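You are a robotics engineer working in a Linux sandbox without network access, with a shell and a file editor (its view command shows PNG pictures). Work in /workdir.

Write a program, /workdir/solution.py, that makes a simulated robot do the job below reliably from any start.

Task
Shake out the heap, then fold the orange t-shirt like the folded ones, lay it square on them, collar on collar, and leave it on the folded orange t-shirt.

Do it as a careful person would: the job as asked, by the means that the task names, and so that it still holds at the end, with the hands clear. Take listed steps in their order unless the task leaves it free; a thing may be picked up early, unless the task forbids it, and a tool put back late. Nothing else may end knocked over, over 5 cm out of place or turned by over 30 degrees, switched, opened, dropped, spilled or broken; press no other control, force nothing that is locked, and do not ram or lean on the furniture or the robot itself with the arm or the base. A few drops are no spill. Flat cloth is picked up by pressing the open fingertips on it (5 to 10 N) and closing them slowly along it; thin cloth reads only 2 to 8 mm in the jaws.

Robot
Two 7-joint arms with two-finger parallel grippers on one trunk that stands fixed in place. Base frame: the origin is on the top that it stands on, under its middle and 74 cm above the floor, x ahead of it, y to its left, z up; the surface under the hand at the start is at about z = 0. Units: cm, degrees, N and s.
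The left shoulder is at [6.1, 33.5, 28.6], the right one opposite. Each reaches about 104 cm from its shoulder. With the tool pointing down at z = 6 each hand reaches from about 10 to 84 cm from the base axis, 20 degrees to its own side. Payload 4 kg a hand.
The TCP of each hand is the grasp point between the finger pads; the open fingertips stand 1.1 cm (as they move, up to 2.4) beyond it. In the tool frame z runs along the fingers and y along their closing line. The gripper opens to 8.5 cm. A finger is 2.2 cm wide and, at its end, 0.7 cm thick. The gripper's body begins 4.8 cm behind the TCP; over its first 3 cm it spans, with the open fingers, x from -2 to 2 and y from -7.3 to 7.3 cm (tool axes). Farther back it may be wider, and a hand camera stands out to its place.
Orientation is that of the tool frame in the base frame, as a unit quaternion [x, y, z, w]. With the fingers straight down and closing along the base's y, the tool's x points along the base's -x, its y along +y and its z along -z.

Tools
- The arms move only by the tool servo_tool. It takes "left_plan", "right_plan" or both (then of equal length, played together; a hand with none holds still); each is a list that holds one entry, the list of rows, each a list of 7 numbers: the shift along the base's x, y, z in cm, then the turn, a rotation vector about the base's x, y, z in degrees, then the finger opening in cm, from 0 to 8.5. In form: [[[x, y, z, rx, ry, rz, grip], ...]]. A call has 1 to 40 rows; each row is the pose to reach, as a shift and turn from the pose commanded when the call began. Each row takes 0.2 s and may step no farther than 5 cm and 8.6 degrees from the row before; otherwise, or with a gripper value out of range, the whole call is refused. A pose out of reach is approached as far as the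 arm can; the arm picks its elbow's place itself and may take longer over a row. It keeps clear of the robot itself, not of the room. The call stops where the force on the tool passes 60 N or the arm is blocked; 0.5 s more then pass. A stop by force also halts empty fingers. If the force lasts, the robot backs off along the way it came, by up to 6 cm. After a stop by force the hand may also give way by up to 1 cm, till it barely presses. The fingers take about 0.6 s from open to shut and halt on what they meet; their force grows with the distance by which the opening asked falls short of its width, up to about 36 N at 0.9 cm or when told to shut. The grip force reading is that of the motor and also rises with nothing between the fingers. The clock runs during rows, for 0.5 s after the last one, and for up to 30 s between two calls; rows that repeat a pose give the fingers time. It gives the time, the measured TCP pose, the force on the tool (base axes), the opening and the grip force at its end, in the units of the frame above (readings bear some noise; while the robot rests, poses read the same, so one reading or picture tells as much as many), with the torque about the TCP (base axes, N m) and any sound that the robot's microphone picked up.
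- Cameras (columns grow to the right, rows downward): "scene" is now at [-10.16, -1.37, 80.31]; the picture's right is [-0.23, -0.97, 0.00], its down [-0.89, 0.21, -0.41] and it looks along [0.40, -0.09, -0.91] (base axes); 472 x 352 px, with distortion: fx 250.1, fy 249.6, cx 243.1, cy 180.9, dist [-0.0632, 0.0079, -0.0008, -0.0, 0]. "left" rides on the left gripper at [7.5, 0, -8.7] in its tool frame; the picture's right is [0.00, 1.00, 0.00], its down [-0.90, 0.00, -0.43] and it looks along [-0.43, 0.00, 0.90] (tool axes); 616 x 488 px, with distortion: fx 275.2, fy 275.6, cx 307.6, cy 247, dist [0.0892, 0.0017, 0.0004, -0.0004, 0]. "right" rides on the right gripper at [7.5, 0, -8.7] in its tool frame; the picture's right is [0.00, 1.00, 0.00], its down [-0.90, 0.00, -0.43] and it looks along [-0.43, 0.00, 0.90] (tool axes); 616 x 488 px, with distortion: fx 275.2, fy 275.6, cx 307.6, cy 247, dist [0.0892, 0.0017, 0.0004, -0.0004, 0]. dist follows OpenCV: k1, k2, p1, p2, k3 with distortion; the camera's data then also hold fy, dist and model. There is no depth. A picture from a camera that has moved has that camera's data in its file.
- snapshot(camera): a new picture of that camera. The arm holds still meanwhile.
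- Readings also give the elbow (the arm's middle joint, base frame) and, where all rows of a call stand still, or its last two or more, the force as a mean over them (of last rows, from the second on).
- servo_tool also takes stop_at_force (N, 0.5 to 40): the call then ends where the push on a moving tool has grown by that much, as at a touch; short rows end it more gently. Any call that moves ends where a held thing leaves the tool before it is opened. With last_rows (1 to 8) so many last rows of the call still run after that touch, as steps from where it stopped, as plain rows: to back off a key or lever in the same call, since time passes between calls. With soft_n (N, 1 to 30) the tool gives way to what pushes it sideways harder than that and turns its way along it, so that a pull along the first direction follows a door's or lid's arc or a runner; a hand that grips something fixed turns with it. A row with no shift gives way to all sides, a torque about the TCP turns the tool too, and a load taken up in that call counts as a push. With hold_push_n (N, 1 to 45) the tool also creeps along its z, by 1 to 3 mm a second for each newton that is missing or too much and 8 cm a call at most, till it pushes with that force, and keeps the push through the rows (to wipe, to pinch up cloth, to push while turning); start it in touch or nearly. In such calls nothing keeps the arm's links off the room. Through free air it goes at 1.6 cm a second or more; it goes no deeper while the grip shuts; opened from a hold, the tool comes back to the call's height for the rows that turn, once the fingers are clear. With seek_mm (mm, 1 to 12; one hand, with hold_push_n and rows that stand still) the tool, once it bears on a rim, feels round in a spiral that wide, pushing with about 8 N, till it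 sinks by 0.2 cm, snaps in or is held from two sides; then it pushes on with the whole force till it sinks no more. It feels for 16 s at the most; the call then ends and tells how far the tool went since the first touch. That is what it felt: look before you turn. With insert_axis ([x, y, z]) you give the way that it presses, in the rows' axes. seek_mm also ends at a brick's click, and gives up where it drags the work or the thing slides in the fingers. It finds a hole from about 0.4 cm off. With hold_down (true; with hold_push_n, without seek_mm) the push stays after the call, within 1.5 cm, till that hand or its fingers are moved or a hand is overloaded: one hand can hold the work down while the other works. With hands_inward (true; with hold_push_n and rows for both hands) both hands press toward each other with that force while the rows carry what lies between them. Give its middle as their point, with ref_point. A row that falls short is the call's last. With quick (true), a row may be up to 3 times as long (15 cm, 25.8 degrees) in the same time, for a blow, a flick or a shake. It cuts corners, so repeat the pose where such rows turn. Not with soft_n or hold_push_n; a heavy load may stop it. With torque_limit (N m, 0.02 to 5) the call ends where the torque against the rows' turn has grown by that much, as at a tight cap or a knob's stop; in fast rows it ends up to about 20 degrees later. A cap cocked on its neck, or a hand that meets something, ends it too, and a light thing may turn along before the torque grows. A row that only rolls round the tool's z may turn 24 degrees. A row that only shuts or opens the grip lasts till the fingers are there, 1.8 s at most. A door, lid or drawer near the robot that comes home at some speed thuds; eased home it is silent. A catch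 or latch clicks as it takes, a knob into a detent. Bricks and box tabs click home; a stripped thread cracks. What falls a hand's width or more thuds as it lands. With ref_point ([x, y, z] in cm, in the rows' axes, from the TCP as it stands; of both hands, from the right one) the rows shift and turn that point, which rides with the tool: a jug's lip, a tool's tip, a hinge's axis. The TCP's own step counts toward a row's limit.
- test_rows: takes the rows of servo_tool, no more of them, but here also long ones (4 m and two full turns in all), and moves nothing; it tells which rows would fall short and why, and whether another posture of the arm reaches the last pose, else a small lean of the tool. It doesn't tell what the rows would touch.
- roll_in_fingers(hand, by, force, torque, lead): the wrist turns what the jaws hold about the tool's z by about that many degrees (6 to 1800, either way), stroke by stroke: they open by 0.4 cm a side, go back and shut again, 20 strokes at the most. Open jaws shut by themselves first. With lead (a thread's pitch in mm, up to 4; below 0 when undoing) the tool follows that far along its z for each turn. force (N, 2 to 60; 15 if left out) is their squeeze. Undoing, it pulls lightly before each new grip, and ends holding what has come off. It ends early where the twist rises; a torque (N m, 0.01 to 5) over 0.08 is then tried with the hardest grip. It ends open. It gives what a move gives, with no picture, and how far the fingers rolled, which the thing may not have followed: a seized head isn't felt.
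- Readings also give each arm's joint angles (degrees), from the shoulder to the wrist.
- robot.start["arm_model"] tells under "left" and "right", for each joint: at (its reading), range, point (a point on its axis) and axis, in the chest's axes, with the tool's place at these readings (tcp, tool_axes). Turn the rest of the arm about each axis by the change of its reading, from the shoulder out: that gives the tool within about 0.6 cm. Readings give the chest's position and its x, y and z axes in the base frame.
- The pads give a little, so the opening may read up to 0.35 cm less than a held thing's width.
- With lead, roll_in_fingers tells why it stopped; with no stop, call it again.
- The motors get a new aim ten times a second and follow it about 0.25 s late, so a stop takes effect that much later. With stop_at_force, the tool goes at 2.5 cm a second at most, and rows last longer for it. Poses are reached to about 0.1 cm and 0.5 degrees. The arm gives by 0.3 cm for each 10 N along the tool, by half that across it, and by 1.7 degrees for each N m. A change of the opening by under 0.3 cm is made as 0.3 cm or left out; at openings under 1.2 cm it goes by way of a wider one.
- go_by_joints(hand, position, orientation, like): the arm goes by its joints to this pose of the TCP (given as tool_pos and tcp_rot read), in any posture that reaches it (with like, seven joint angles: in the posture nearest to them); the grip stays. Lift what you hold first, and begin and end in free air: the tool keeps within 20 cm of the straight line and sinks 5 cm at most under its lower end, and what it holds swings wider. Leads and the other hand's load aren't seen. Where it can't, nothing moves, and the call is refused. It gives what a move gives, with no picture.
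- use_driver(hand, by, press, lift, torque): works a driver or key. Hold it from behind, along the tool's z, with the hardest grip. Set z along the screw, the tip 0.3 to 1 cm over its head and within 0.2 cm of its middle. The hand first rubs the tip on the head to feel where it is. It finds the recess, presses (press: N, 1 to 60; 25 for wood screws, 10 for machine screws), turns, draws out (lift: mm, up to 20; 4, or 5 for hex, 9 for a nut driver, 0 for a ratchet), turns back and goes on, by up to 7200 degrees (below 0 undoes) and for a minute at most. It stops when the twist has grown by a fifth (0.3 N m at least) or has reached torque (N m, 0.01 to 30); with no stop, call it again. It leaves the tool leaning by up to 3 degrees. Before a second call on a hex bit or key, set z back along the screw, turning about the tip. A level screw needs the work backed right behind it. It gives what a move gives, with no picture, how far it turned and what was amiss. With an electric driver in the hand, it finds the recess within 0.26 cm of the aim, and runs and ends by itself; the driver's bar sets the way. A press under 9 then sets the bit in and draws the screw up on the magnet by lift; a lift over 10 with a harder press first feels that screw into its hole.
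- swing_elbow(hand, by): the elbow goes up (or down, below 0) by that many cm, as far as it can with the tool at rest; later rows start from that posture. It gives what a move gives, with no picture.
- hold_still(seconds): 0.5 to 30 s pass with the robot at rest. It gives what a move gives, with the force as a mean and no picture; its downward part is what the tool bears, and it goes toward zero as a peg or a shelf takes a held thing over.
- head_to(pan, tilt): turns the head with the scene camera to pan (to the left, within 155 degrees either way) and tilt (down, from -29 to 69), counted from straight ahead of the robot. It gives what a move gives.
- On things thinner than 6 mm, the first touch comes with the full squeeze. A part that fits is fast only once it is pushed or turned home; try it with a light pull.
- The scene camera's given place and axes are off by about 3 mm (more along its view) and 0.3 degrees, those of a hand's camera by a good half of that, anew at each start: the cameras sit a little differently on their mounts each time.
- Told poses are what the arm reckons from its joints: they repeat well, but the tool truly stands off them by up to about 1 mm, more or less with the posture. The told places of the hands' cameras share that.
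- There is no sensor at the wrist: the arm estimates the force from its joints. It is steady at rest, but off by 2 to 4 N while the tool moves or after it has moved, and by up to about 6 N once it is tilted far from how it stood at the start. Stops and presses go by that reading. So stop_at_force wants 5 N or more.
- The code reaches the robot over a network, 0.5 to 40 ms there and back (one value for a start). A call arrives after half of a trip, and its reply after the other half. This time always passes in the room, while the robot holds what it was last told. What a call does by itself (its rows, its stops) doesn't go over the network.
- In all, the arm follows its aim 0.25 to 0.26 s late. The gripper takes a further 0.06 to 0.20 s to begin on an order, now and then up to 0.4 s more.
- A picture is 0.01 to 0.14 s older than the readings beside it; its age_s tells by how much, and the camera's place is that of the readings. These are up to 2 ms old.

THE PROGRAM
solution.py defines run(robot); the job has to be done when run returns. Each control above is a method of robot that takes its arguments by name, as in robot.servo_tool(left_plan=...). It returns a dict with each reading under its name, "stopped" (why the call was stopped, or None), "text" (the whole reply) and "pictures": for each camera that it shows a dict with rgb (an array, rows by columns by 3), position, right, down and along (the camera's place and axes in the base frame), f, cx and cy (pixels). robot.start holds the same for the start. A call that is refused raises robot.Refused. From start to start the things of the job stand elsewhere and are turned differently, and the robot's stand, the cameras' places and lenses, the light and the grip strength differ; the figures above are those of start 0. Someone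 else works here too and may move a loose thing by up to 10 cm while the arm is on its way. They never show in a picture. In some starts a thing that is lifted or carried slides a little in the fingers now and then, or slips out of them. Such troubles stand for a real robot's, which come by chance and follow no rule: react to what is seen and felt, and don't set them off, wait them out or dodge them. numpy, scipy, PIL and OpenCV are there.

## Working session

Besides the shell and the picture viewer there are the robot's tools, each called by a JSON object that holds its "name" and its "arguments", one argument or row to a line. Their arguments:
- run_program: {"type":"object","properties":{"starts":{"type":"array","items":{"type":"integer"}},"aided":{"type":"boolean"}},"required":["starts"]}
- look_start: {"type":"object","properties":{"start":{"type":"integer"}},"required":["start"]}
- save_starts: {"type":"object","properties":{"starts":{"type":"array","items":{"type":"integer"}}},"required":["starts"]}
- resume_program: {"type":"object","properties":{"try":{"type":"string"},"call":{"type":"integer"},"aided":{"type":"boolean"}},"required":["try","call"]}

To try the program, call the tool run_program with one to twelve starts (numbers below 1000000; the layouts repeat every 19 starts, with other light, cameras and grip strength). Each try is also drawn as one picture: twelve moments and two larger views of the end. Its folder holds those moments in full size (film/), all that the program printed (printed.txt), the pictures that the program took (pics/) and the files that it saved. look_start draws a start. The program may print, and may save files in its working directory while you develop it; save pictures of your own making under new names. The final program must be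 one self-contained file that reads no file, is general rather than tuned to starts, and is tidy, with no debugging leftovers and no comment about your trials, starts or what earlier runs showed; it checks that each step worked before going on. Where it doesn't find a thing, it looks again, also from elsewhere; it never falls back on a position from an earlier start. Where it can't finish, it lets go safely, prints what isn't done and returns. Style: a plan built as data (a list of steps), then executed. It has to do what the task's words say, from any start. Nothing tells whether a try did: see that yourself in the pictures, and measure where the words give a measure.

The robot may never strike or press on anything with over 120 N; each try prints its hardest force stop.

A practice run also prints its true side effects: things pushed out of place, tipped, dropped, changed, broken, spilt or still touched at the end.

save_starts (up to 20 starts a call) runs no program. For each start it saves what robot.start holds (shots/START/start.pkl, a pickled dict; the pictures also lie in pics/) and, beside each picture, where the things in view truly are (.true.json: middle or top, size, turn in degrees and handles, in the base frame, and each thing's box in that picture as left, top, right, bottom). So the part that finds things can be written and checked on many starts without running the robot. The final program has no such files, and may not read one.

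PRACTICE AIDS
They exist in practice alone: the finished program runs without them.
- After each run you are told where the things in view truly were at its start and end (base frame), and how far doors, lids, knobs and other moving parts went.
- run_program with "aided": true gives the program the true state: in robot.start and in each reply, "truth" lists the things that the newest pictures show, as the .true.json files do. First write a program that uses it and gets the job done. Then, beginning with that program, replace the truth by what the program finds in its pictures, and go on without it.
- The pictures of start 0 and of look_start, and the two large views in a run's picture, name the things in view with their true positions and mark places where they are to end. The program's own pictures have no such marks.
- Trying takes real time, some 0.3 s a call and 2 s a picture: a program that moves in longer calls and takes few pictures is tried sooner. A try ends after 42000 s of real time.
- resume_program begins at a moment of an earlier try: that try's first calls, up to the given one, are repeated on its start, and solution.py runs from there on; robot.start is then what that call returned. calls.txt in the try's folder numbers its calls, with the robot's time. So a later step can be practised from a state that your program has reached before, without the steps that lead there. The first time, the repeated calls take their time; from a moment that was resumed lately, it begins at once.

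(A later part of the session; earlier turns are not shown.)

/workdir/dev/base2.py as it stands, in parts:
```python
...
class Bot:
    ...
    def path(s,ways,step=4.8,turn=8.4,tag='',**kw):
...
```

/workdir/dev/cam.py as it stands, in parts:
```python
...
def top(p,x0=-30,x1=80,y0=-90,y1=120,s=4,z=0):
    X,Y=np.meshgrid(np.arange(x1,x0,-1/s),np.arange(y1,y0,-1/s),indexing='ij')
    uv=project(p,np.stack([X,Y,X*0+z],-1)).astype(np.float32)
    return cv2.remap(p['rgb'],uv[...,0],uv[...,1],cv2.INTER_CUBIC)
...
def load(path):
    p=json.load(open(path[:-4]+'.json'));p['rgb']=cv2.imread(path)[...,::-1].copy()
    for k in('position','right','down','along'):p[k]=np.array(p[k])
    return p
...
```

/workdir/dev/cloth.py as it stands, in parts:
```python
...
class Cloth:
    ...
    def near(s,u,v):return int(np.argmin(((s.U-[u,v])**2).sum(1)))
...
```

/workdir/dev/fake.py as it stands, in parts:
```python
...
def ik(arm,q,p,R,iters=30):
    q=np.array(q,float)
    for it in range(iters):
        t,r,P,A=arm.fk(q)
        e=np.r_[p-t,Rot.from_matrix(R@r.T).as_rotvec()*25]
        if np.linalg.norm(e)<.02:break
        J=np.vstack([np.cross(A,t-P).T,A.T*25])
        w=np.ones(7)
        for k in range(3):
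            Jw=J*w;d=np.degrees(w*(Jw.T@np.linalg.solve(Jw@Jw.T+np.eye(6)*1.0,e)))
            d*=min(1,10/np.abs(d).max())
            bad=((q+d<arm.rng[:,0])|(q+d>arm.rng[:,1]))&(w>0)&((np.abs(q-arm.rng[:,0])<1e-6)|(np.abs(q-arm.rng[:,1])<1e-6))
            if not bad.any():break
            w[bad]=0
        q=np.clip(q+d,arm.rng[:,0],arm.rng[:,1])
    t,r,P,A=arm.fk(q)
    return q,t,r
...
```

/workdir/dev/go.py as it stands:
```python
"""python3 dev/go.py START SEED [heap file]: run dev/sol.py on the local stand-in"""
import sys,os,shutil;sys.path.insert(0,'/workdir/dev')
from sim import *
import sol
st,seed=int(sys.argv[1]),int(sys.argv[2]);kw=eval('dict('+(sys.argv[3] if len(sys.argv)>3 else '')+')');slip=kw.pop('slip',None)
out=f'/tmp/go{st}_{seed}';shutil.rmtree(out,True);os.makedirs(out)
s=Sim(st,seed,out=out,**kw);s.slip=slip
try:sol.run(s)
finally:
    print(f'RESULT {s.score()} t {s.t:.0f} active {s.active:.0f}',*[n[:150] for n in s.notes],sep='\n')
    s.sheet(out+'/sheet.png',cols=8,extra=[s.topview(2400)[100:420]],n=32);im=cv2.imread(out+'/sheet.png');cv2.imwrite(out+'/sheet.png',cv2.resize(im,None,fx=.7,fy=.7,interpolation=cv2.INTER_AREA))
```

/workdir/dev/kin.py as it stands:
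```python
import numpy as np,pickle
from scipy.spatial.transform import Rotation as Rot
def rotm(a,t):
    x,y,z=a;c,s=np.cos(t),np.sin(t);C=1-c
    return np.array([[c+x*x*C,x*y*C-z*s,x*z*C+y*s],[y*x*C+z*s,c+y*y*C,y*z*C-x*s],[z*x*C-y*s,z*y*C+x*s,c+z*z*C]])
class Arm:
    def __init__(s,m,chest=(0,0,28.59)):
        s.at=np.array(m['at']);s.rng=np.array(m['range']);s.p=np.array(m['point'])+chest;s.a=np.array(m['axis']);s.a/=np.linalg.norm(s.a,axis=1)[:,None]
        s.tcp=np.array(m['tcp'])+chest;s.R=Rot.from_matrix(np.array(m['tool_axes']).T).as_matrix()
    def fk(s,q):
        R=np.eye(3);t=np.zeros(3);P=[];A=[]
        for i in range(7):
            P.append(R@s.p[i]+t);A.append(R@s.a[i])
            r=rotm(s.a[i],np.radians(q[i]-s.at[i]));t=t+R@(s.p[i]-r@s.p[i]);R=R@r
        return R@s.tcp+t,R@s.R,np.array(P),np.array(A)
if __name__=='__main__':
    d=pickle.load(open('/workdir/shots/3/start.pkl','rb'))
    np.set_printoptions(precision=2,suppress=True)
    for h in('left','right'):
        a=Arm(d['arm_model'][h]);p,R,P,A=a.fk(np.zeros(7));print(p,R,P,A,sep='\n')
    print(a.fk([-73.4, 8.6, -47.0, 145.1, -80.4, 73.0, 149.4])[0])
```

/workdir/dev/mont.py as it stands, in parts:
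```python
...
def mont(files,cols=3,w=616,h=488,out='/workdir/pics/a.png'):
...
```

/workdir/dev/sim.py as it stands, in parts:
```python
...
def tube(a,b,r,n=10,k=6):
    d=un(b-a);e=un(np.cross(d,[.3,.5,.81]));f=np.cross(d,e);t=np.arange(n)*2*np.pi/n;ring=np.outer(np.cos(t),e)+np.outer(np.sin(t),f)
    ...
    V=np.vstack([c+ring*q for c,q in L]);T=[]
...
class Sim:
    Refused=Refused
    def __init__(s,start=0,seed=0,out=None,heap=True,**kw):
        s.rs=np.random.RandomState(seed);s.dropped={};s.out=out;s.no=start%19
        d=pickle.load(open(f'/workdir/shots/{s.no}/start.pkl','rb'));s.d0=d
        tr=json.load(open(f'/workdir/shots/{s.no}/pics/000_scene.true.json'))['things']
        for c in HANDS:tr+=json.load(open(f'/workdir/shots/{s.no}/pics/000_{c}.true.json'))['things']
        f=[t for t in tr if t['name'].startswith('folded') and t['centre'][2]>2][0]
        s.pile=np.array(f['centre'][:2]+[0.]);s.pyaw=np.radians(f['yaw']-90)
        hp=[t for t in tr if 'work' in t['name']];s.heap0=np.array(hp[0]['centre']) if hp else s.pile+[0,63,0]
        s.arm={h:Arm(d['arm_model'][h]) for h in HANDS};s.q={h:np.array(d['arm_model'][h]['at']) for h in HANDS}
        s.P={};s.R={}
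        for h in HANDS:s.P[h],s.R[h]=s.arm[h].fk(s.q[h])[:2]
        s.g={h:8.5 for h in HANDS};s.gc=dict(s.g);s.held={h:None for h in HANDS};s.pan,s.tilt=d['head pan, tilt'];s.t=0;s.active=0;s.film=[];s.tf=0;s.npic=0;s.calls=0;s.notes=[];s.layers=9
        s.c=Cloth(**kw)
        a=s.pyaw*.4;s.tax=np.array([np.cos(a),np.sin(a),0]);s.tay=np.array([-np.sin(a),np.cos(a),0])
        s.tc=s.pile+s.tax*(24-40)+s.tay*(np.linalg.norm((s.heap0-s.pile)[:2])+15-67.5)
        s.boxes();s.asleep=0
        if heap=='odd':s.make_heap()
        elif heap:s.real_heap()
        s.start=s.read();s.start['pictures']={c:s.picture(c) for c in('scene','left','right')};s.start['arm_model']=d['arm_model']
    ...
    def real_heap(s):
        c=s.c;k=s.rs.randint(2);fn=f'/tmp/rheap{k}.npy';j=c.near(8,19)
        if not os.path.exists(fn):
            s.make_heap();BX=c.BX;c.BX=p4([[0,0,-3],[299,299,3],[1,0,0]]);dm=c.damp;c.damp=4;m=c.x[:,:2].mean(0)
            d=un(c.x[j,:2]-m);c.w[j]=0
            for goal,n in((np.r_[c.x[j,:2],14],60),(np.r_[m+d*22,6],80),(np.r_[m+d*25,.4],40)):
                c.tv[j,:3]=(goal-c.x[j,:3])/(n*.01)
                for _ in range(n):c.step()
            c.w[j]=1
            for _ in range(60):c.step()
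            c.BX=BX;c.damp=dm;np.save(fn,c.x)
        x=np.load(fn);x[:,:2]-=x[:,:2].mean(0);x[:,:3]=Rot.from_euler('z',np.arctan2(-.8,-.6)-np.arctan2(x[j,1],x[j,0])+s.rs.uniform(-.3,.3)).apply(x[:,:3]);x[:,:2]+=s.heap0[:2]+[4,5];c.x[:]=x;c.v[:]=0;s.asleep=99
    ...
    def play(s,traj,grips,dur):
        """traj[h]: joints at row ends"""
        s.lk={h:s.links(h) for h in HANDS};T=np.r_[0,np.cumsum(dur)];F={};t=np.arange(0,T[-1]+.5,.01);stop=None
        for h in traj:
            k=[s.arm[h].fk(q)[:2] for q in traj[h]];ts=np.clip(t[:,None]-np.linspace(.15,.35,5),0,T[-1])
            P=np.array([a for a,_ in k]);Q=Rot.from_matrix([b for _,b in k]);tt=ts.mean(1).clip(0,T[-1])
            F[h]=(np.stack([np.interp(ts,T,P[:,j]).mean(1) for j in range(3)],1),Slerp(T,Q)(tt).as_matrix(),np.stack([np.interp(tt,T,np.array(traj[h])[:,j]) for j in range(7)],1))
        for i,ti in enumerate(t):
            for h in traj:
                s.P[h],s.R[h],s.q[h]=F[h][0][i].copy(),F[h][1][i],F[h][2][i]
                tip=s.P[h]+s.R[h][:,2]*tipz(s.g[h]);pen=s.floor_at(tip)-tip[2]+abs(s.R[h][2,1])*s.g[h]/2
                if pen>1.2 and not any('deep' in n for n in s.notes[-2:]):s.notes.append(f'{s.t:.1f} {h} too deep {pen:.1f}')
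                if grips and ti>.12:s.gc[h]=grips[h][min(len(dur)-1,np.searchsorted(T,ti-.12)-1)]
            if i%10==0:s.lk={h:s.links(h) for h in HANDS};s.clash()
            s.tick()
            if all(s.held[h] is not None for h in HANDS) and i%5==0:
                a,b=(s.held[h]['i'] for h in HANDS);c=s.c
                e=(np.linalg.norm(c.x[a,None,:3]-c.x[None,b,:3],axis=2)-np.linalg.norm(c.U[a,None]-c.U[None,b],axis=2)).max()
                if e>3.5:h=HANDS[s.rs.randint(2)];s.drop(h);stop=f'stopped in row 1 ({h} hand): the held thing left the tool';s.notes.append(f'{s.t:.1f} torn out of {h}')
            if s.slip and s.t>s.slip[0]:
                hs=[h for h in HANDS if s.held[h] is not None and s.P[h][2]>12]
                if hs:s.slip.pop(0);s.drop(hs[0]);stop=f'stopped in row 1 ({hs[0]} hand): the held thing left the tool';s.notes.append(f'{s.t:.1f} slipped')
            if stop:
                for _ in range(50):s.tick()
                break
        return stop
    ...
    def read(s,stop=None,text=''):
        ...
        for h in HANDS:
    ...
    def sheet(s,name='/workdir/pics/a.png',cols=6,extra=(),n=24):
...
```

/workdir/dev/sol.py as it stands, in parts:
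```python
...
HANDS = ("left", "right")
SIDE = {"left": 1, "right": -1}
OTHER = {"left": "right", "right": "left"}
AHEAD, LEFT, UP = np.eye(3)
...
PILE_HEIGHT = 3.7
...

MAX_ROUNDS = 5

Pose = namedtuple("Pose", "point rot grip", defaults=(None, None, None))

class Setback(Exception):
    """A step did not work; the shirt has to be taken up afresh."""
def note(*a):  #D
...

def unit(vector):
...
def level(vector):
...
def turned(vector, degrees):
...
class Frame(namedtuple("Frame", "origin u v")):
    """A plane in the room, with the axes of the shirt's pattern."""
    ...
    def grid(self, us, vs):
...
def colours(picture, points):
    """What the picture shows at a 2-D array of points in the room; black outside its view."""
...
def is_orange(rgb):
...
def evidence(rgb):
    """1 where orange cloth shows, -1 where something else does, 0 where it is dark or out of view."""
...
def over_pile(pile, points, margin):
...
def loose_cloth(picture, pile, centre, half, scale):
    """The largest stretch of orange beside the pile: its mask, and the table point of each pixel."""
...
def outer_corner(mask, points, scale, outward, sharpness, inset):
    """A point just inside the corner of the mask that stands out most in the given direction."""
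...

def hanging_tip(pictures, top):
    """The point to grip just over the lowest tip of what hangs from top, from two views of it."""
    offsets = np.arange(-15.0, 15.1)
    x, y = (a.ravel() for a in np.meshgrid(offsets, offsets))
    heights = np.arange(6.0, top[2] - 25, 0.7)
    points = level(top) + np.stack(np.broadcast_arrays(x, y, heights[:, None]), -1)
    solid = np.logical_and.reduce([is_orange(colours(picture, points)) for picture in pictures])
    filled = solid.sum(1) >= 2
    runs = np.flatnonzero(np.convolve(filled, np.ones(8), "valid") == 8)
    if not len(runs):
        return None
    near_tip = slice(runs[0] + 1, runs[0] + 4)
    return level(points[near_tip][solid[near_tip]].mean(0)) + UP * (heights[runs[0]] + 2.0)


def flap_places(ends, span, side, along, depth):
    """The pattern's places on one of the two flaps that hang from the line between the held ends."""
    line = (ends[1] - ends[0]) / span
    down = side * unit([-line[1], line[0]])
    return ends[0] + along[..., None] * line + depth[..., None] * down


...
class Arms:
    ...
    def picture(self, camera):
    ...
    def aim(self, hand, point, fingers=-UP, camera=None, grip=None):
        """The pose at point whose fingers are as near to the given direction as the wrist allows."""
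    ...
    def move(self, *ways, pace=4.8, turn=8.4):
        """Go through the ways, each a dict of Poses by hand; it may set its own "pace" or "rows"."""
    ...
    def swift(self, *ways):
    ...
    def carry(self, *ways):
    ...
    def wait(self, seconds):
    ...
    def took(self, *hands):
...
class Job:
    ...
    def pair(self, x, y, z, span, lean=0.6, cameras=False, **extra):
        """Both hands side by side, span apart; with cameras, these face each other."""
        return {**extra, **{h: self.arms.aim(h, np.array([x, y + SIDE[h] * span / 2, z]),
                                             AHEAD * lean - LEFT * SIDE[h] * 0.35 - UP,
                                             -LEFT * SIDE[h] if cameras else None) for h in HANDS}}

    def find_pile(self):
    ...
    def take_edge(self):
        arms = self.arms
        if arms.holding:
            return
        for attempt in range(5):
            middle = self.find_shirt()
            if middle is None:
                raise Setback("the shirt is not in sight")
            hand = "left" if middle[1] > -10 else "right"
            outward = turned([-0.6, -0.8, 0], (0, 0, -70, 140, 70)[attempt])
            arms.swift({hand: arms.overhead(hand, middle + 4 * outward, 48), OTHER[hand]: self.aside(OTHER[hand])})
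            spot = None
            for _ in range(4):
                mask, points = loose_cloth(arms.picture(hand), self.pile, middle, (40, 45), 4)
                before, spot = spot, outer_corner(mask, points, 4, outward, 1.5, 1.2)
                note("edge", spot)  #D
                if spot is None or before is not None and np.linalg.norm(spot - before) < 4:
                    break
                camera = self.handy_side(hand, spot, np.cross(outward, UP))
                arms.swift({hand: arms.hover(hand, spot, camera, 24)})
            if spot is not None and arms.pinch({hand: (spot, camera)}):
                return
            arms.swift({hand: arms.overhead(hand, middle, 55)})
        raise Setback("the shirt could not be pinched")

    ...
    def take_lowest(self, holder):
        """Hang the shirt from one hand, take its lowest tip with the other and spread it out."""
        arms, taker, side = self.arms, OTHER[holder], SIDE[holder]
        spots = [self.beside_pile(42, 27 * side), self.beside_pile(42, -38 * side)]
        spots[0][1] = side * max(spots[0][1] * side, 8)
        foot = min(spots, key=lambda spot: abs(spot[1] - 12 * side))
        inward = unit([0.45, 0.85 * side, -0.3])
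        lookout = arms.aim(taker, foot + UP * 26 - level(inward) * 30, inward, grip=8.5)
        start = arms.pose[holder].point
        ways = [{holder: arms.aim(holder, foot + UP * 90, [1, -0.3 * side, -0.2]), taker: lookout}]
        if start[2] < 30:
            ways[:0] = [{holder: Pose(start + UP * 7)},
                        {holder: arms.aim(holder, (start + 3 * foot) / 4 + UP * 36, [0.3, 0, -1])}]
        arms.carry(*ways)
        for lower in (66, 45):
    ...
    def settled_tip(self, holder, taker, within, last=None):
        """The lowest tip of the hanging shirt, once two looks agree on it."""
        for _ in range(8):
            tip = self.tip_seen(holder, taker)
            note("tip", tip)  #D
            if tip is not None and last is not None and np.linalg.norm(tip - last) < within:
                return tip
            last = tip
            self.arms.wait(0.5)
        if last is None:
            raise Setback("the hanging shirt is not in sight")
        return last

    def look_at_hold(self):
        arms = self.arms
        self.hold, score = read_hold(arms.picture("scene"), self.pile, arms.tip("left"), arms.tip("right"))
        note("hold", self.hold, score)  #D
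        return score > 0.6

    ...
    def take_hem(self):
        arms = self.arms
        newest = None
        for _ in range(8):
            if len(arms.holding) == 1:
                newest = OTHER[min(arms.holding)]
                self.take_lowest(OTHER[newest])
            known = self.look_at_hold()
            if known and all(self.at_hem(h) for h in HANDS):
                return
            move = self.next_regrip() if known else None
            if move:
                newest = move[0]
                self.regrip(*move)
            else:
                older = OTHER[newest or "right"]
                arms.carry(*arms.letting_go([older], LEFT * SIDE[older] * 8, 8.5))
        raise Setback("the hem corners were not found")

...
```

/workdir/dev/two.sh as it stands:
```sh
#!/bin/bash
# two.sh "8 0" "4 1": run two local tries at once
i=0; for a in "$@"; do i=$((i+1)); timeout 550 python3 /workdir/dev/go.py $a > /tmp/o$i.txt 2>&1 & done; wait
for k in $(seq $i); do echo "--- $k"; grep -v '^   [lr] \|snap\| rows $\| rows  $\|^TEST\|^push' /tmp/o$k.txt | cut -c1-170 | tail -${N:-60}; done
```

View /workdir/pics/a.png

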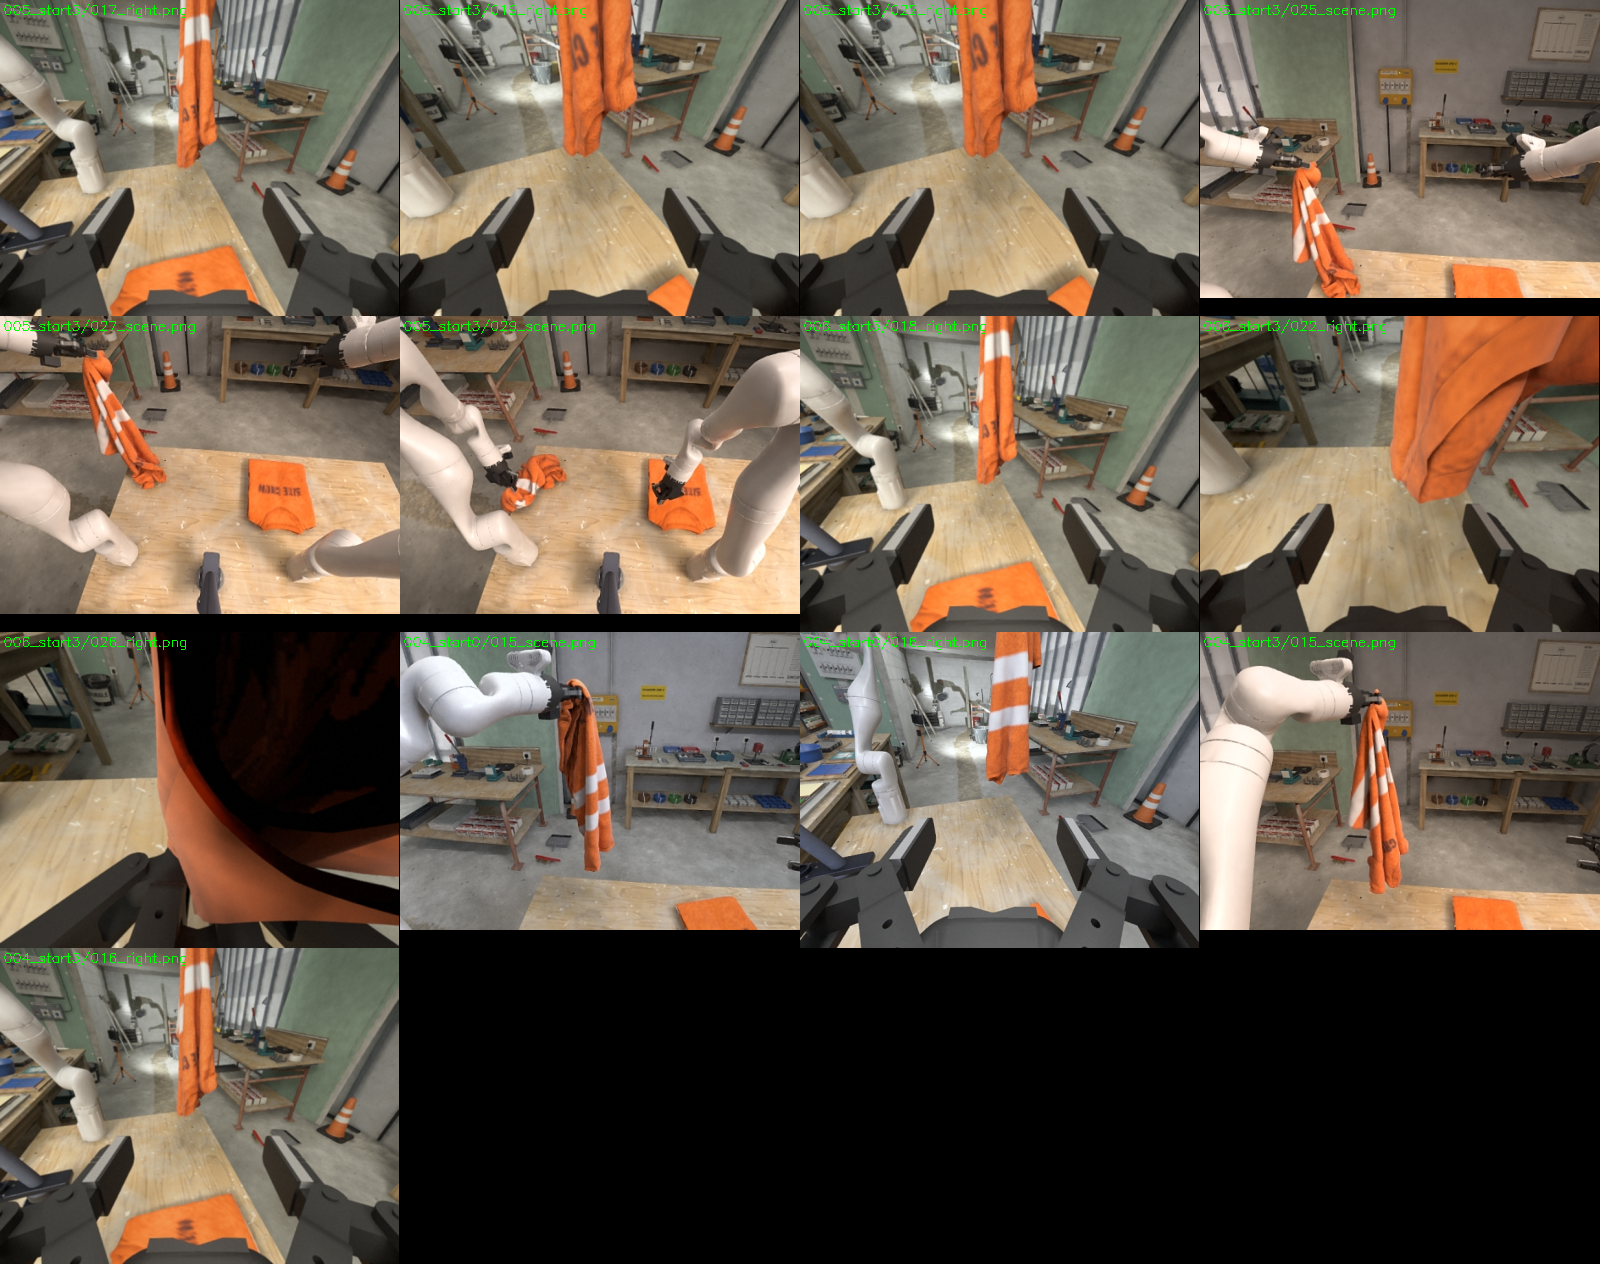

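```bash
cd /workdir
python3 - <<'E'
s=open('/workdir/dev/sol.py').read()
a=s.index("def hanging_tip");b=s.index("def flap_places")
s=s[:a]+'''def hanging_tip(pictures, top):
    """The point to grip just over the lowest tip of what hangs from top, from several views of it."""
    offsets = np.arange(-14.0, 14.1, 0.8)
    x, y = (a.ravel() for a in np.meshgrid(offsets, offsets))
    heights = np.arange(9.0, top[2] - 20, 0.7)
    points = level(top) + np.stack(np.broadcast_arrays(x, y, heights[:, None]), -1)
    votes = np.array([evidence(colours(picture, points)) for picture in pictures])
    solid = (votes.min(0) >= 0) & (votes.sum(0) >= 2)
    runs = np.flatnonzero(np.convolve(solid.sum(1) >= 2, np.ones(8), "valid") == 8)
    if not len(runs):
        return None
    near_tip = slice(runs[0] + 1, runs[0] + 4)
    return level(points[near_tip][solid[near_tip]].mean(0)) + UP * (heights[runs[0]] + 2.0)


'''+s[b:]
a=s.index("        inward = unit([0.45");b=s.index("    def look_at_hold")
s=s[:a]+'''        fingers = unit([0, side, -0.27])

        def reaching(tip, back, aside=0.0):
            return arms.aim(taker, tip - level(fingers) * back + AHEAD * aside, fingers, -fingers, 8.5)

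        start, tip = arms.pose[holder].point, foot + UP * 24
        ways = [{holder: arms.aim(holder, foot + UP * 95, [1, -0.3 * side, -0.2]), taker: reaching(tip, 19, 17)}]
        if start[2] < 30:
            ways[:0] = [{holder: Pose(start + UP * 7)},
                        {holder: arms.aim(holder, foot + UP * 36, [0.3, 0, -1]), taker: reaching(tip + UP * 10, 32, 17)}]
        arms.carry(*ways)
        for attempt in range(5):
            if attempt:
                arms.carry({taker: reaching(tip, 19, 17)})
            arms.wait(1.0)
            views = [arms.picture(taker), arms.picture("scene")]
            guess, tip = tip, hanging_tip(views, arms.tip(holder))
            note("tip", tip)  #D
            if tip is None or abs(tip[2] - guess[2]) > 12:
                tip = foot + UP * (min(guess[2] + 15, 60) if tip is None else tip[2])
                continue
            arms.swift({taker: reaching((tip + foot + UP * tip[2]) / 2, 15)})
            guess, tip = tip, hanging_tip([views[0], arms.picture(taker), arms.picture("scene")], arms.tip(holder))
            note("tip", tip)  #D
            if tip is None:
                tip = guess
                continue
            arms.move({taker: reaching(tip, 7)}, {taker: reaching(tip, -0.3)}, {}, {taker: Pose(grip=0), "rows": 3})
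            if arms.took(taker):
                break
            arms.carry({taker: reaching(tip, 15)})
        else:
            raise Setback("the hanging shirt could not be gripped")
        span = np.linalg.norm(arms.pose[holder].point - arms.pose[taker].point) - 1.5
        note("span", span)  #D
        arms.carry(self.pair(50, 4, 72, span, 1.2))

'''+s[b:]
open('/workdir/dev/sol.py','w').write(s)
E
dev/two.sh "8 0" "4 1"
```

```text
--- 1
== find the pile
pile [44.88, -27.75, 3.7] 10.0 0.94
pile [45.41, -27.91, 3.7] 10.0 0.97
== take the shirt by its edge
edge [30.84, 19.66, 0.0]
edge [32.34, 18.66, 0.0]
== take it by both hem corners
tip [45.78, 9.39, 29.2]
tip [44.95, 8.13, 30.6]
[21s sim 21.3] 8 rows stopped in row 1 (right hand): the held thing left the tool 
not done: take it by both hem corners stopped in row 1 (right hand): the held thing left the tool
RESULT along -0.6..11.6 (+-18.2) across 30.7..43.1 (+-13.8) top 96.3 neck 4.0,34.7,94.0 t 21 active 10
12.2 left grips 15 at [(4, 12), (4, 16), (8, 12), (8, 16), (8, 20)]
20.8 right grips 6 at [(-12, -48), (-8, -48), (-4, -48), (8, -48), (24, -48)]
20.8 torn out of right
--- 2
== find the pile
pile [43.25, 8.94, 3.7] -2.8 0.93
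pile [43.75, 8.91, 3.7] -2.8 0.96
== take the shirt by its edge
edge [26.87, 54.12, 0.0]
edge [27.12, 53.87, 0.0]
== take it by both hem corners
tip [40.13, 34.78, 29.2]
tip [39.51, 34.77, 29.2]
not done: take it by both hem corners a hand did not get to its place
RESULT along -9.0..6.6 (+-18.2) across 22.1..34.6 (+-13.8) top 96.3 neck 0.5,26.4,90.5 t 25 active 11
14.5 left grips 8 at [(4, 16), (8, 12), (8, 16), (8, 20)]
22.3 right short (4, 10.2, [175, -75, 96, 104, -58, -4, -47])
```

```bash
cd /workdir; cat > /tmp/hv.py <<'E'
import sys;sys.path.insert(0,'/workdir/dev')
import cam,numpy as np,cv2,json,mont,sol
ims=[]
for k in(0,3,8):
    tr=json.load(open(f'shots/{k}/pics/000_scene.true.json'))['things'];t=[x for x in tr if 'work' in x['name']][0];c=t['centre'];f=[x for x in tr if x['name'].startswith('folded')][0]
    p=cam.load(f'runs/004_start{k}/pics/005_left.png');s=14
    im=cam.top(p,c[0]-20,c[0]+18,c[1]-19,c[1]+19,s,.5)[...,::-1].copy()
    px=lambda q:(int((c[1]+19-q[1])*s),int((c[0]+18-q[0])*s))
    for i,q in enumerate(t['own_corners']+[t['neck']]):cv2.circle(im,px(q),4,(255,0,0),-1);cv2.putText(im,'HR HL SL SR N'.split()[i],px(q),0,.5,(255,255,0),2)
    pile=sol.Frame(np.r_[f['centre'][:2],3.7],sol.LEFT,-sol.AHEAD);m,P=sol.loose_cloth(p,pile,np.array(c),(40,45),4)
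    q=sol.outer_corner(m,P,4,np.array([-.6,-.8,0]),1.5,1.2);cv2.circle(im,px(q),5,(0,255,0),-1);print(p['position'],c)
    ims.append(im)
mont.mont(ims,3,532,532)
E
python3 /tmp/hv.py
```

```text
[31.9  19.46 30.67] [32.5, 23.4, 4.4]
[30.55 46.25 30.8 ] [29.0, 29.3, 4.4]
[43.96 16.47 30.71] [37.2, 28.5, 4.4]
```

View /workdir/pics/a.png

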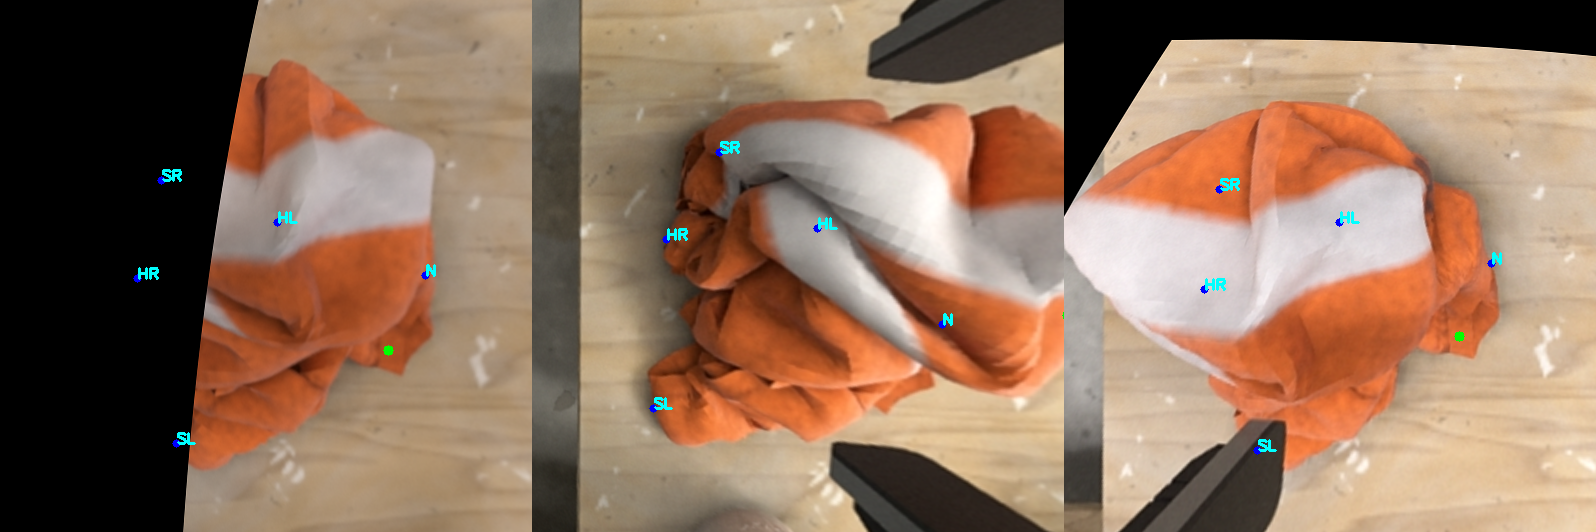

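```bash
cd /workdir; python3 - <<'E'
s=open('/workdir/dev/fake.py').read()
s=s.replace("""    q=np.array(q,float)
    for it""","""    q=np.array(q,float)
    t,r,P,A=arm.fk(q);J=np.vstack([np.cross(A,t-P).T,A.T*25]);n=np.linalg.svd(J)[2][-1]
    g=-np.array([0,0,q[2]*.06,0,0,0,0])-np.sign(q)*np.maximum(0,abs(q)-(arm.rng[:,1]-30))*.3*np.array([1,1,1,0,1,1,1])
    q=np.clip(q+n*np.clip(n@g,-4,4),arm.rng[:,0],arm.rng[:,1])
    for it""")
open('/workdir/dev/fake.py','w').write(s)
s=open('/workdir/dev/sim.py').read()
s=s.replace("                if e>3.5:h=","                key=(id(a),id(b));s.e0.setdefault(key,(e,a,b))\n                if e>max(3.5,s.e0[key][0]+2.5):h=").replace("s.dropped={};","s.dropped={};s.e0={};")
open('/workdir/dev/sim.py','w').write(s)
E
dev/two.sh "8 0" "4 1"; grep -A2 " rows" /tmp/o2.txt | grep "^   r" | head -20
```

```text
--- 1
== find the pile
pile [44.88, -27.75, 3.7] 10.0 0.94
pile [45.41, -27.91, 3.7] 10.0 0.97
== take the shirt by its edge
edge [30.84, 19.66, 0.0]
edge [32.34, 18.66, 0.0]
== take it by both hem corners
tip [48.25, 6.49, 29.9]
tip [46.87, 7.32, 31.3]
span 62.39
ink 0.14 patch 46.22 side -1 True
hold {'left': array([ 0.  , 21.75]), 'right': array([  0. , -45.5])} 0.62
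tip [55.45, 10.42, 11.0]
tip [49.23, 18.25, 22.9]
tip [43.23, 13.97, 27.1]
span 66.51
ink 0.0 patch 63.67 side -1 True
hold {'left': array([-4.5, 21.5]), 'right': array([  0.75, -45.5 ])} 0.8
tip [44.55, 8.27, 24.3]
tip [43.87, 9.52, 25.0]
span 68.55
ink 0.0 patch 71.0 side -1 True
hold {'left': array([-10.5,  21.5]), 'right': array([  7.5, -48.5])} 0.46
tip [53.15, 8.51, 11.0]
tip [46.04, 12.82, 27.8]
tip [52.66, 8.8, 11.7]
tip [43.41, 10.86, 27.1]
tip [52.64, 9.12, 11.7]
not done: take it by both hem corners the hanging shirt could not be gripped
RESULT along -5.4..10.2 (+-18.2) across 32.8..44.7 (+-13.8) top 96.3 neck 2.6,39.0,28.5 t 64 active 53
12.2 left grips 13 at [(4, 12), (4, 16), (8, 12), (8, 16)]
20.8 right grips 14 at [(-24, -48), (-20, -44), (-8, -48), (-8, -44), (-4, -48), (-4, -44), (4, -48)]
34.3 left grips 7 at [(-12, 16), (-8, 16), (-8, 20), (-4, 16)]
45.9 right grips 14 at [(-16, -48), (-16, -44), (-8, -48), (-4, -48), (8, -48), (8, -44), (12, -48), (12, -44), (24, -44)]
--- 2
== find the pile
pile [43.25, 8.94, 3.7] -2.8 0.93
pile [43.75, 8.91, 3.7] -2.8 0.96
== take the shirt by its edge
edge [26.87, 54.12, 0.0]
edge [27.12, 53.87, 0.0]
== take it by both hem corners
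tip [42.6, 36.21, 27.8]
tip [42.17, 34.22, 28.5]
span 65.02
ink 0.11 patch 61.11 side -1 True
hold {'left': array([ 4.5, 21.5]), 'right': array([ -0.75, -47.  ])} 0.68
tip [40.36, -21.12, 27.1]
tip [39.52, -20.56, 27.8]
span 65.8
ink 0.13 patch 37.0 side 1 False
hold {'left': array([-5.25, 18.5 ]), 'right': array([  3.75, -47.75])} 0.39
tip [41.78, 35.26, 28.5]
tip [40.35, 37.27, 29.9]
span 63.64
ink 0.03 patch 49.78 side -1 True
hold {'left': array([-0., 18.]), 'right': array([ -0.  , -46.25])} 0.32
tip [40.81, -22.33, 28.5]
tip [40.97, -21.1, 29.2]
span 64.39
[80s sim 62.3] 11 rows stopped in row 1 (left hand): the held thing left the tool 
not done: take it by both hem corners the shirt slipped out of the fingers
RESULT along 2.5..14.7 (+-18.2) across -66.3..-34.3 (+-13.8) top 73.9 neck 5.4,-62.7,16.4 t 62 active 49
14.5 left grips 8 at [(4, 16), (8, 12), (8, 16), (8, 20)]
23.0 right grips 6 at [(-8, -48), (0, -48), (8, -48), (8, -44)]
34.7 left grips 18 at [(-16, 16), (-4, 16), (0, 16), (8, 16), (8, 20), (12, 16)]
46.4 right grips 19 at [(-20, -44), (-16, -48), (-16, -44), (-12, -44), (-8, -48), (-8, -44), (-4, -48), (-4, -44), (16, -48), (16, -44), (20, -44)]
58.1 left grips 16 at [(-12, 16), (-4, 16), (0, 12), (0, 16), (8, 16), (12, 16), (16, 16)]
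61.8 torn out of left
   r [37.1, 6.3, 28.7] F[0, 0, 0] gap 8.5 q[68, 28, 27, 75, -13, 80, 10]
   r [34.9, -49.2, 45.1] F[0, 0, 0] gap 8.5 q[47, -14, 57, 87, 15, 91, -16]
   r [38.5, 4.5, 48.1] F[0, 0, 0] gap 8.5 q[61, 20, 22, 51, -9, 100, 6]
   r [42.0, -42.0, 42.0] F[0, 0, 0] gap 8.5 q[38, -13, 45, 98, 7, 70, -11]
   r [42.0, -42.0, 42.0] F[0, 0, 0] gap 8.5 q[38, -13, 45, 98, 7, 70, -11]
   r [42.0, -42.0, 42.0] F[0, 0, 0] gap 8.5 q[38, -13, 45, 98, 7, 70, -11]
   r [42.0, -42.0, 42.0] F[0, 0, 0] gap 8.5 q[38, -13, 45, 98, 7, 70, -11]
   r [59.0, 17.7, 24.0] F[0, 0, 0] gap 8.5 q[28, 54, 12, 80, -100, 71, -50]
   r [42.3, 21.6, 27.8] F[0, 0, 0] gap 8.5 q[39, 38, 7, 107, -112, 62, -35]
   r [42.2, 34.5, 28.5] F[0, 0, 0] gap 0.25 q[48, 45, 4, 90, -115, 49, -44]
   r [50.0, -28.5, 72.0] F[0, 0, 0] gap 0.25 q[32, -5, 31, 53, -10, 82, 0]
   r [50.0, -28.5, 72.0] F[0, 0, 0] gap 0.25 q[32, -5, 31, 53, -10, 82, 0]
   r [42.0, -18.0, 95.0] F[0, 0, 0] gap 0.25 q[28, -12, -5, 45, 18, 60, -10]
   r [42.0, -18.0, 95.0] F[0, 0, 0] gap 0.25 q[28, -12, -5, 45, 18, 60, -10]
   r [42.0, -18.0, 95.0] F[0, 0, 0] gap 0.25 q[28, -12, -5, 45, 18, 60, -10]
   r [50.0, -28.9, 72.0] F[0, 0, 0] gap 0.25 q[27, -5, 28, 53, -12, 82, 0]
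   r [50.0, -36.9, 72.0] F[0, 0, 0] gap 8.5 q[17, -2, 41, 50, -30, 88, 16]
   r [59.0, 17.7, 24.0] F[0, 0, 0] gap 8.5 q[22, 54, 1, 79, -94, 65, -49]
   r [41.9, 21.2, 28.5] F[0, 0, 0] gap 8.5 q[30, 37, -5, 108, -109, 56, -33]
   r [40.3, 37.6, 29.9] F[0, 0, 0] gap 0.25 q[46, 45, -6, 86, -114, 40, -43]
```

```bash
cd /workdir
python3 - <<'E'
s=open('/workdir/dev/sol.py').read()
s=s.replace('''    """The point to grip just over the lowest tip of what hangs from top, from several views of it."""''','''    """The lowest tip of what hangs from top: where the outlines in all the pictures meet."""''')
s=s.replace('''    return level(points[near_tip][solid[near_tip]].mean(0)) + UP * (heights[runs[0]] + 2.0)
''','''    return level(points[near_tip][solid[near_tip]].mean(0)) + UP * heights[runs[0]]


def sharpened_tip(picture, tip):
    """The same tip, with its height and its place across the view taken from one close picture."""
    across = unit(np.cross(tip - picture["position"], UP))
    points = Frame(tip, across, UP).grid(np.arange(-5, 5, 0.15), np.arange(-4, 5, 0.15))
    mask = cv2.morphologyEx(is_orange(colours(picture, points)).astype(np.uint8), cv2.MORPH_OPEN, np.ones((3, 3)))
    _, parts = cv2.connectedComponents(mask)
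    hanging = points[np.isin(parts, parts[-1][mask[-1] > 0])]
    if not len(hanging):
        return tip
    lowest = hanging[:, 2].min()
    return level(hanging[hanging[:, 2] < lowest + 1.5].mean(0)) + UP * lowest
''')
s=s.replace("fingers = unit([0, side, -0.27])","fingers = unit([0, side, -0.15])")
s=s.replace("return arms.aim(taker, tip - level(fingers) * back + AHEAD * aside, fingers, -fingers, 8.5)","return arms.aim(taker, tip + UP * 1.4 - level(fingers) * back + AHEAD * aside, fingers, -fingers, 8.5)")
s=s.replace('''            guess, tip = tip, hanging_tip([views[0], arms.picture(taker), arms.picture("scene")], arms.tip(holder))
            note("tip", tip)  #D
            if tip is None:
                tip = guess
                continue
''','''            views[1:] = [arms.picture(taker), arms.picture("scene")]
            guess, tip = tip, hanging_tip(views, arms.tip(holder))
            note("tip", tip)  #D
            if tip is None:
                tip = guess
                continue
            tip = sharpened_tip(views[1], tip)
            note("tip", tip)  #D
''').replace("reaching((tip + foot + UP * tip[2]) / 2, 15)","reaching(level(tip + foot) / 2 + UP * (tip[2] + 2), 15)")
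open('/workdir/dev/sol.py','w').write(s)
s=open('/workdir/dev/sim.py').read()
s=s.replace("k=s.rs.randint(2);fn=f'/tmp/rheap{k}.npy';j=c.near(8,19)","k=s.rs.randint(2);fn=f'/tmp/rheap{k}_{s.first[0]}.npy';j=c.near(*s.first)").replace("heap=True,**kw):","heap=True,first=(12,17),**kw):\n        s.first=first")
open('/workdir/dev/sim.py','w').write(s)
E
dev/two.sh "8 0" "4 1"
```

```text
--- 1
== find the pile
pile [44.88, -27.76, 3.7] 9.3 0.94
pile [45.41, -27.91, 3.7] 10.0 0.97
== take the shirt by its edge
edge [32.26, 17.24, 0.0]
edge [32.51, 16.99, 0.0]
== take it by both hem corners
tip [42.02, 6.84, 27.9]
tip [40.83, 6.5, 27.9]
tip [39.06, 6.42, 27.5]
span 64.68
ink 0.0 patch 62.44 side -1 True
hold {'left': array([-6.75, 21.5 ]), 'right': array([  3.75, -47.  ])} 0.55
tip [54.32, 12.52, 9.7]
tip [47.87, 12.45, 22.3]
tip [44.26, 11.63, 25.1]
tip [43.12, 10.42, 25.8]
tip [39.22, 10.42, 24.65]
span 67.51
ink 0.0 patch 58.56 side -1 True
hold {'left': array([-3.75, 22.25]), 'right': array([  1.5 , -47.75])} 0.51
tip [43.06, 10.05, 23.7]
tip [41.63, 10.85, 24.4]
tip [43.76, 10.92, 24.0]
span 68.2
ink 0.0 patch 52.22 side -1 True
hold {'left': array([-0.75, 23.75]), 'right': array([ -0. , -45.5])} 0.55
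tip [53.78, 8.97, 9.0]
tip [45.77, 14.16, 24.4]
tip [53.37, 11.44, 9.7]
tip [46.24, 14.66, 23.7]
tip [53.62, 11.14, 9.0]
not done: take it by both hem corners the hanging shirt could not be gripped
RESULT along -2.4..9.5 (+-18.2) across 30.9..44.2 (+-13.8) top 96.2 neck -0.8,36.0,28.2 t 67 active 56
12.4 left grips 10 at [(4, 16), (8, 12), (8, 16), (8, 20)]
21.1 right grips 14 at [(-24, -48), (-20, -48), (-20, -44), (-16, -48), (-16, -44), (8, -48), (20, -48), (24, -48)]
37.1 left grips 9 at [(4, 16), (8, 16), (12, 16)]
48.9 right grips 16 at [(-24, -48), (-24, -44), (-20, -48), (-20, -44), (-16, -48), (-16, -44), (-12, -48), (12, -48), (16, -48), (20, -48), (24, -48)
--- 2
== find the pile
pile [43.25, 8.94, 3.7] -2.8 0.93
pile [43.75, 8.91, 3.7] -2.8 0.96
== take the shirt by its edge
edge [19.5, 58.92, 0.0]
edge [19.5, 58.92, 0.0]
== take it by both hem corners
tip [43.83, 39.5, 25.1]
tip [44.38, 37.89, 25.1]
tip [44.06, 37.91, 25.15]
span 67.02
ink 0.0 patch 46.56 side 1 False
hold {'left': array([11.25, 17.75]), 'right': array([-25.5, -42.5])} 0.71
corner [43.75, -16.12, 0.0] expected [49.0, -18.37, 0.0] [0.99, -0.16, 0.0]
ink 0.14 patch 87.0 side 1 True
hold {'left': array([ 26.25, -41.  ]), 'right': array([-23.25, -44.75])} 0.68
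== shake it out
ink 0.25 patch 88.22 side 1 True
hold {'left': array([ 25.5 , -41.75]), 'right': array([-23.25, -45.5 ])} 0.76
== lay it open
== take it by its middle
middle left [57.35, 72.78, 0.0] 0.8
middle right [51.91, 30.62, 0.0] 0.7
== lay it down doubled
== take it along one side
doubled [34.87, -25.74, 0.3] [0.0, 1.0, 0.0] expected [34.2, -26.07, 0.3] 0.7
== fold it onto the pile
== check it
RESULT along -16.4..18.6 (+-18.2) across -12.8..14.3 (+-13.8) top 6.2 neck -14.8,-1.1,3.8 t 86 active 66
14.3 left grips 8 at [(8, 12), (8, 16), (8, 20)]
23.2 right grips 7 at [(-24, -48), (-24, -44), (-20, -48), (-20, -44)]
35.9 left grips 5 at [(20, -40), (24, -44), (24, -40)]
56.6 left grips 5 at [(20, -16), (24, -16)]
56.6 right grips 5 at [(-24, -20), (-24, -16), (-20, -20), (-20, -16)]
66.0 left too deep 1.7
73.4 left grips 9 at [(12, -24), (12, -20), (12, -12), (16, -24), (16, -12), (24, -16)]
73.4 right grips 9 at [(12, -44), (12, 8), (16, -48), (16, -44), (16, 8), (16, 12)]
```

```bash
cd /workdir; python3 - <<'E'
s=open('/workdir/dev/sol.py').read()
s=s.replace('''        return {**extra, **{h: self.arms.aim(h, np.array([x, y + SIDE[h] * span / 2, z]),
                                             AHEAD * lean - LEFT * SIDE[h] * 0.35 - UP,
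                                             -LEFT * SIDE[h] if cameras else None) for h in HANDS}}
''','''        way = dict(extra)
        for hand, side in SIDE.items():
            point = np.array([x, y + side * span / 2, z], float)
            point[2] = max(z, 4.5 + PILE_HEIGHT * over_pile(self.pile, point, 5))
            way[hand] = self.arms.aim(hand, point, AHEAD * lean - LEFT * side * 0.35 - UP,
                                      -LEFT * side if cameras else None)
        return way
''')
s=s.replace('''                note("edge", spot)  #D
''','''                if self.pile.origin[1] > -10 and spot is not None and EXP:  #D
                    d = np.linalg.norm(level(points - spot), axis=-1)  #D
                    rim = points[(mask > 0) & (d > 6) & (d < 10)]  #D
                    q = rim[(rim @ turned(outward, -50)).argmax()]  #D
                    ins = points[cv2.distanceTransform(mask.astype(np.uint8), cv2.DIST_L2, 5) > 1.2 * 4]  #D
                    spot = level(ins[np.linalg.norm(ins - q, axis=1).argmin()])  #D
                note("edge", spot)  #D
''')
s=s.replace("MAX_ROUNDS = 5\n","MAX_ROUNDS = 5\nEXP = True  #D\n")
s=s.replace("        for _ in range(8):\n            if len(arms.holding) == 1:","        for _ in range(4):\n            if len(arms.holding) == 1:")
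s=s.replace('''            else:
                older = OTHER[newest or "right"]
''','''            else:
                raise Setback("unknown hold")  #D
                older = OTHER[newest or "right"]
''')
open('/workdir/dev/sol.py','w').write(s)
E
dev/two.sh "0 0 first=(21,13)" "1 1 first=(21,13)"
```

```text
--- 1
== find the pile
pile [39.59, -39.57, 3.7] 12.1 0.95
pile [39.94, -40.01, 3.7] 12.1 0.97
== take the shirt by its edge
edge [28.05, 16.09, 0.0]
edge [28.05, 16.34, 0.0]
== take it by both hem corners
tip [49.5, 11.71, 27.9]
tip [48.94, 10.58, 28.6]
tip [48.97, 10.58, 28.35]
span 64.18
ink 0.27 patch 91.67 side -1 True
hold {'left': array([24.5, 11. ]), 'right': array([-24.75, -38.75])} 0.76
corner [47.25, -9.22, 0.0] expected [49.0, -0.22, 0.0] [0.92, 0.39, 0.0]
[47s sim 37.3] 16 rows stopped in row 1 (left hand): the held thing left the tool 
not done: take it by both hem corners the shirt slipped out of the fingers
RESULT along 4.6..16.6 (+-18.2) across 0.6..16.1 (+-13.8) top 72.5 neck 13.2,3.6,11.8 t 37 active 27
11.9 left grips 12 at [(16, 8), (16, 12), (16, 16), (20, 8), (20, 12), (24, 8), (24, 12)]
20.4 right grips 9 at [(-24, -48), (-24, -44), (-24, -40), (-24, -36), (-20, -44), (-20, -40)]
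32.8 left grips 2 at [(-20, 12)]
36.8 torn out of left
--- 2
== find the pile
pile [47.02, 13.95, 3.7] -8.6 0.91
pile [47.59, 14.37, 3.7] -8.6 0.97
== take the shirt by its edge
edge [31.77, 85.03, 0.0]
edge [32.02, 85.03, 0.0]
== take it by both hem corners
tip [44.44, 38.76, 48.9]
tip [39.32, 38.19, 46.1]
tip [39.55, 37.88, 46.1]
tip [40.43, 37.92, 45.7]
span 46.62
ink 0.25 patch 41.44 side 1 False
hold {'left': array([-4.5, 17. ]), 'right': array([  1.75, -28.  ])} 0.37
not done: take it by both hem corners unknown hold
RESULT along -2.4..8.7 (+-18.2) across -34.1..14.4 (+-13.8) top 74.7 neck 3.8,-3.8,57.0 t 30 active 17
14.4 left grips 35 at [(8, -28), (8, -24), (8, -20), (8, -16), (8, -12), (12, -28), (12, -24), (12, -16), (16, -16), (20, 4), (24, 4), (28, 0), (28, 4
25.7 right grips 10 at [(-36, 0), (-36, 4), (-32, 4), (-32, 8)]
```

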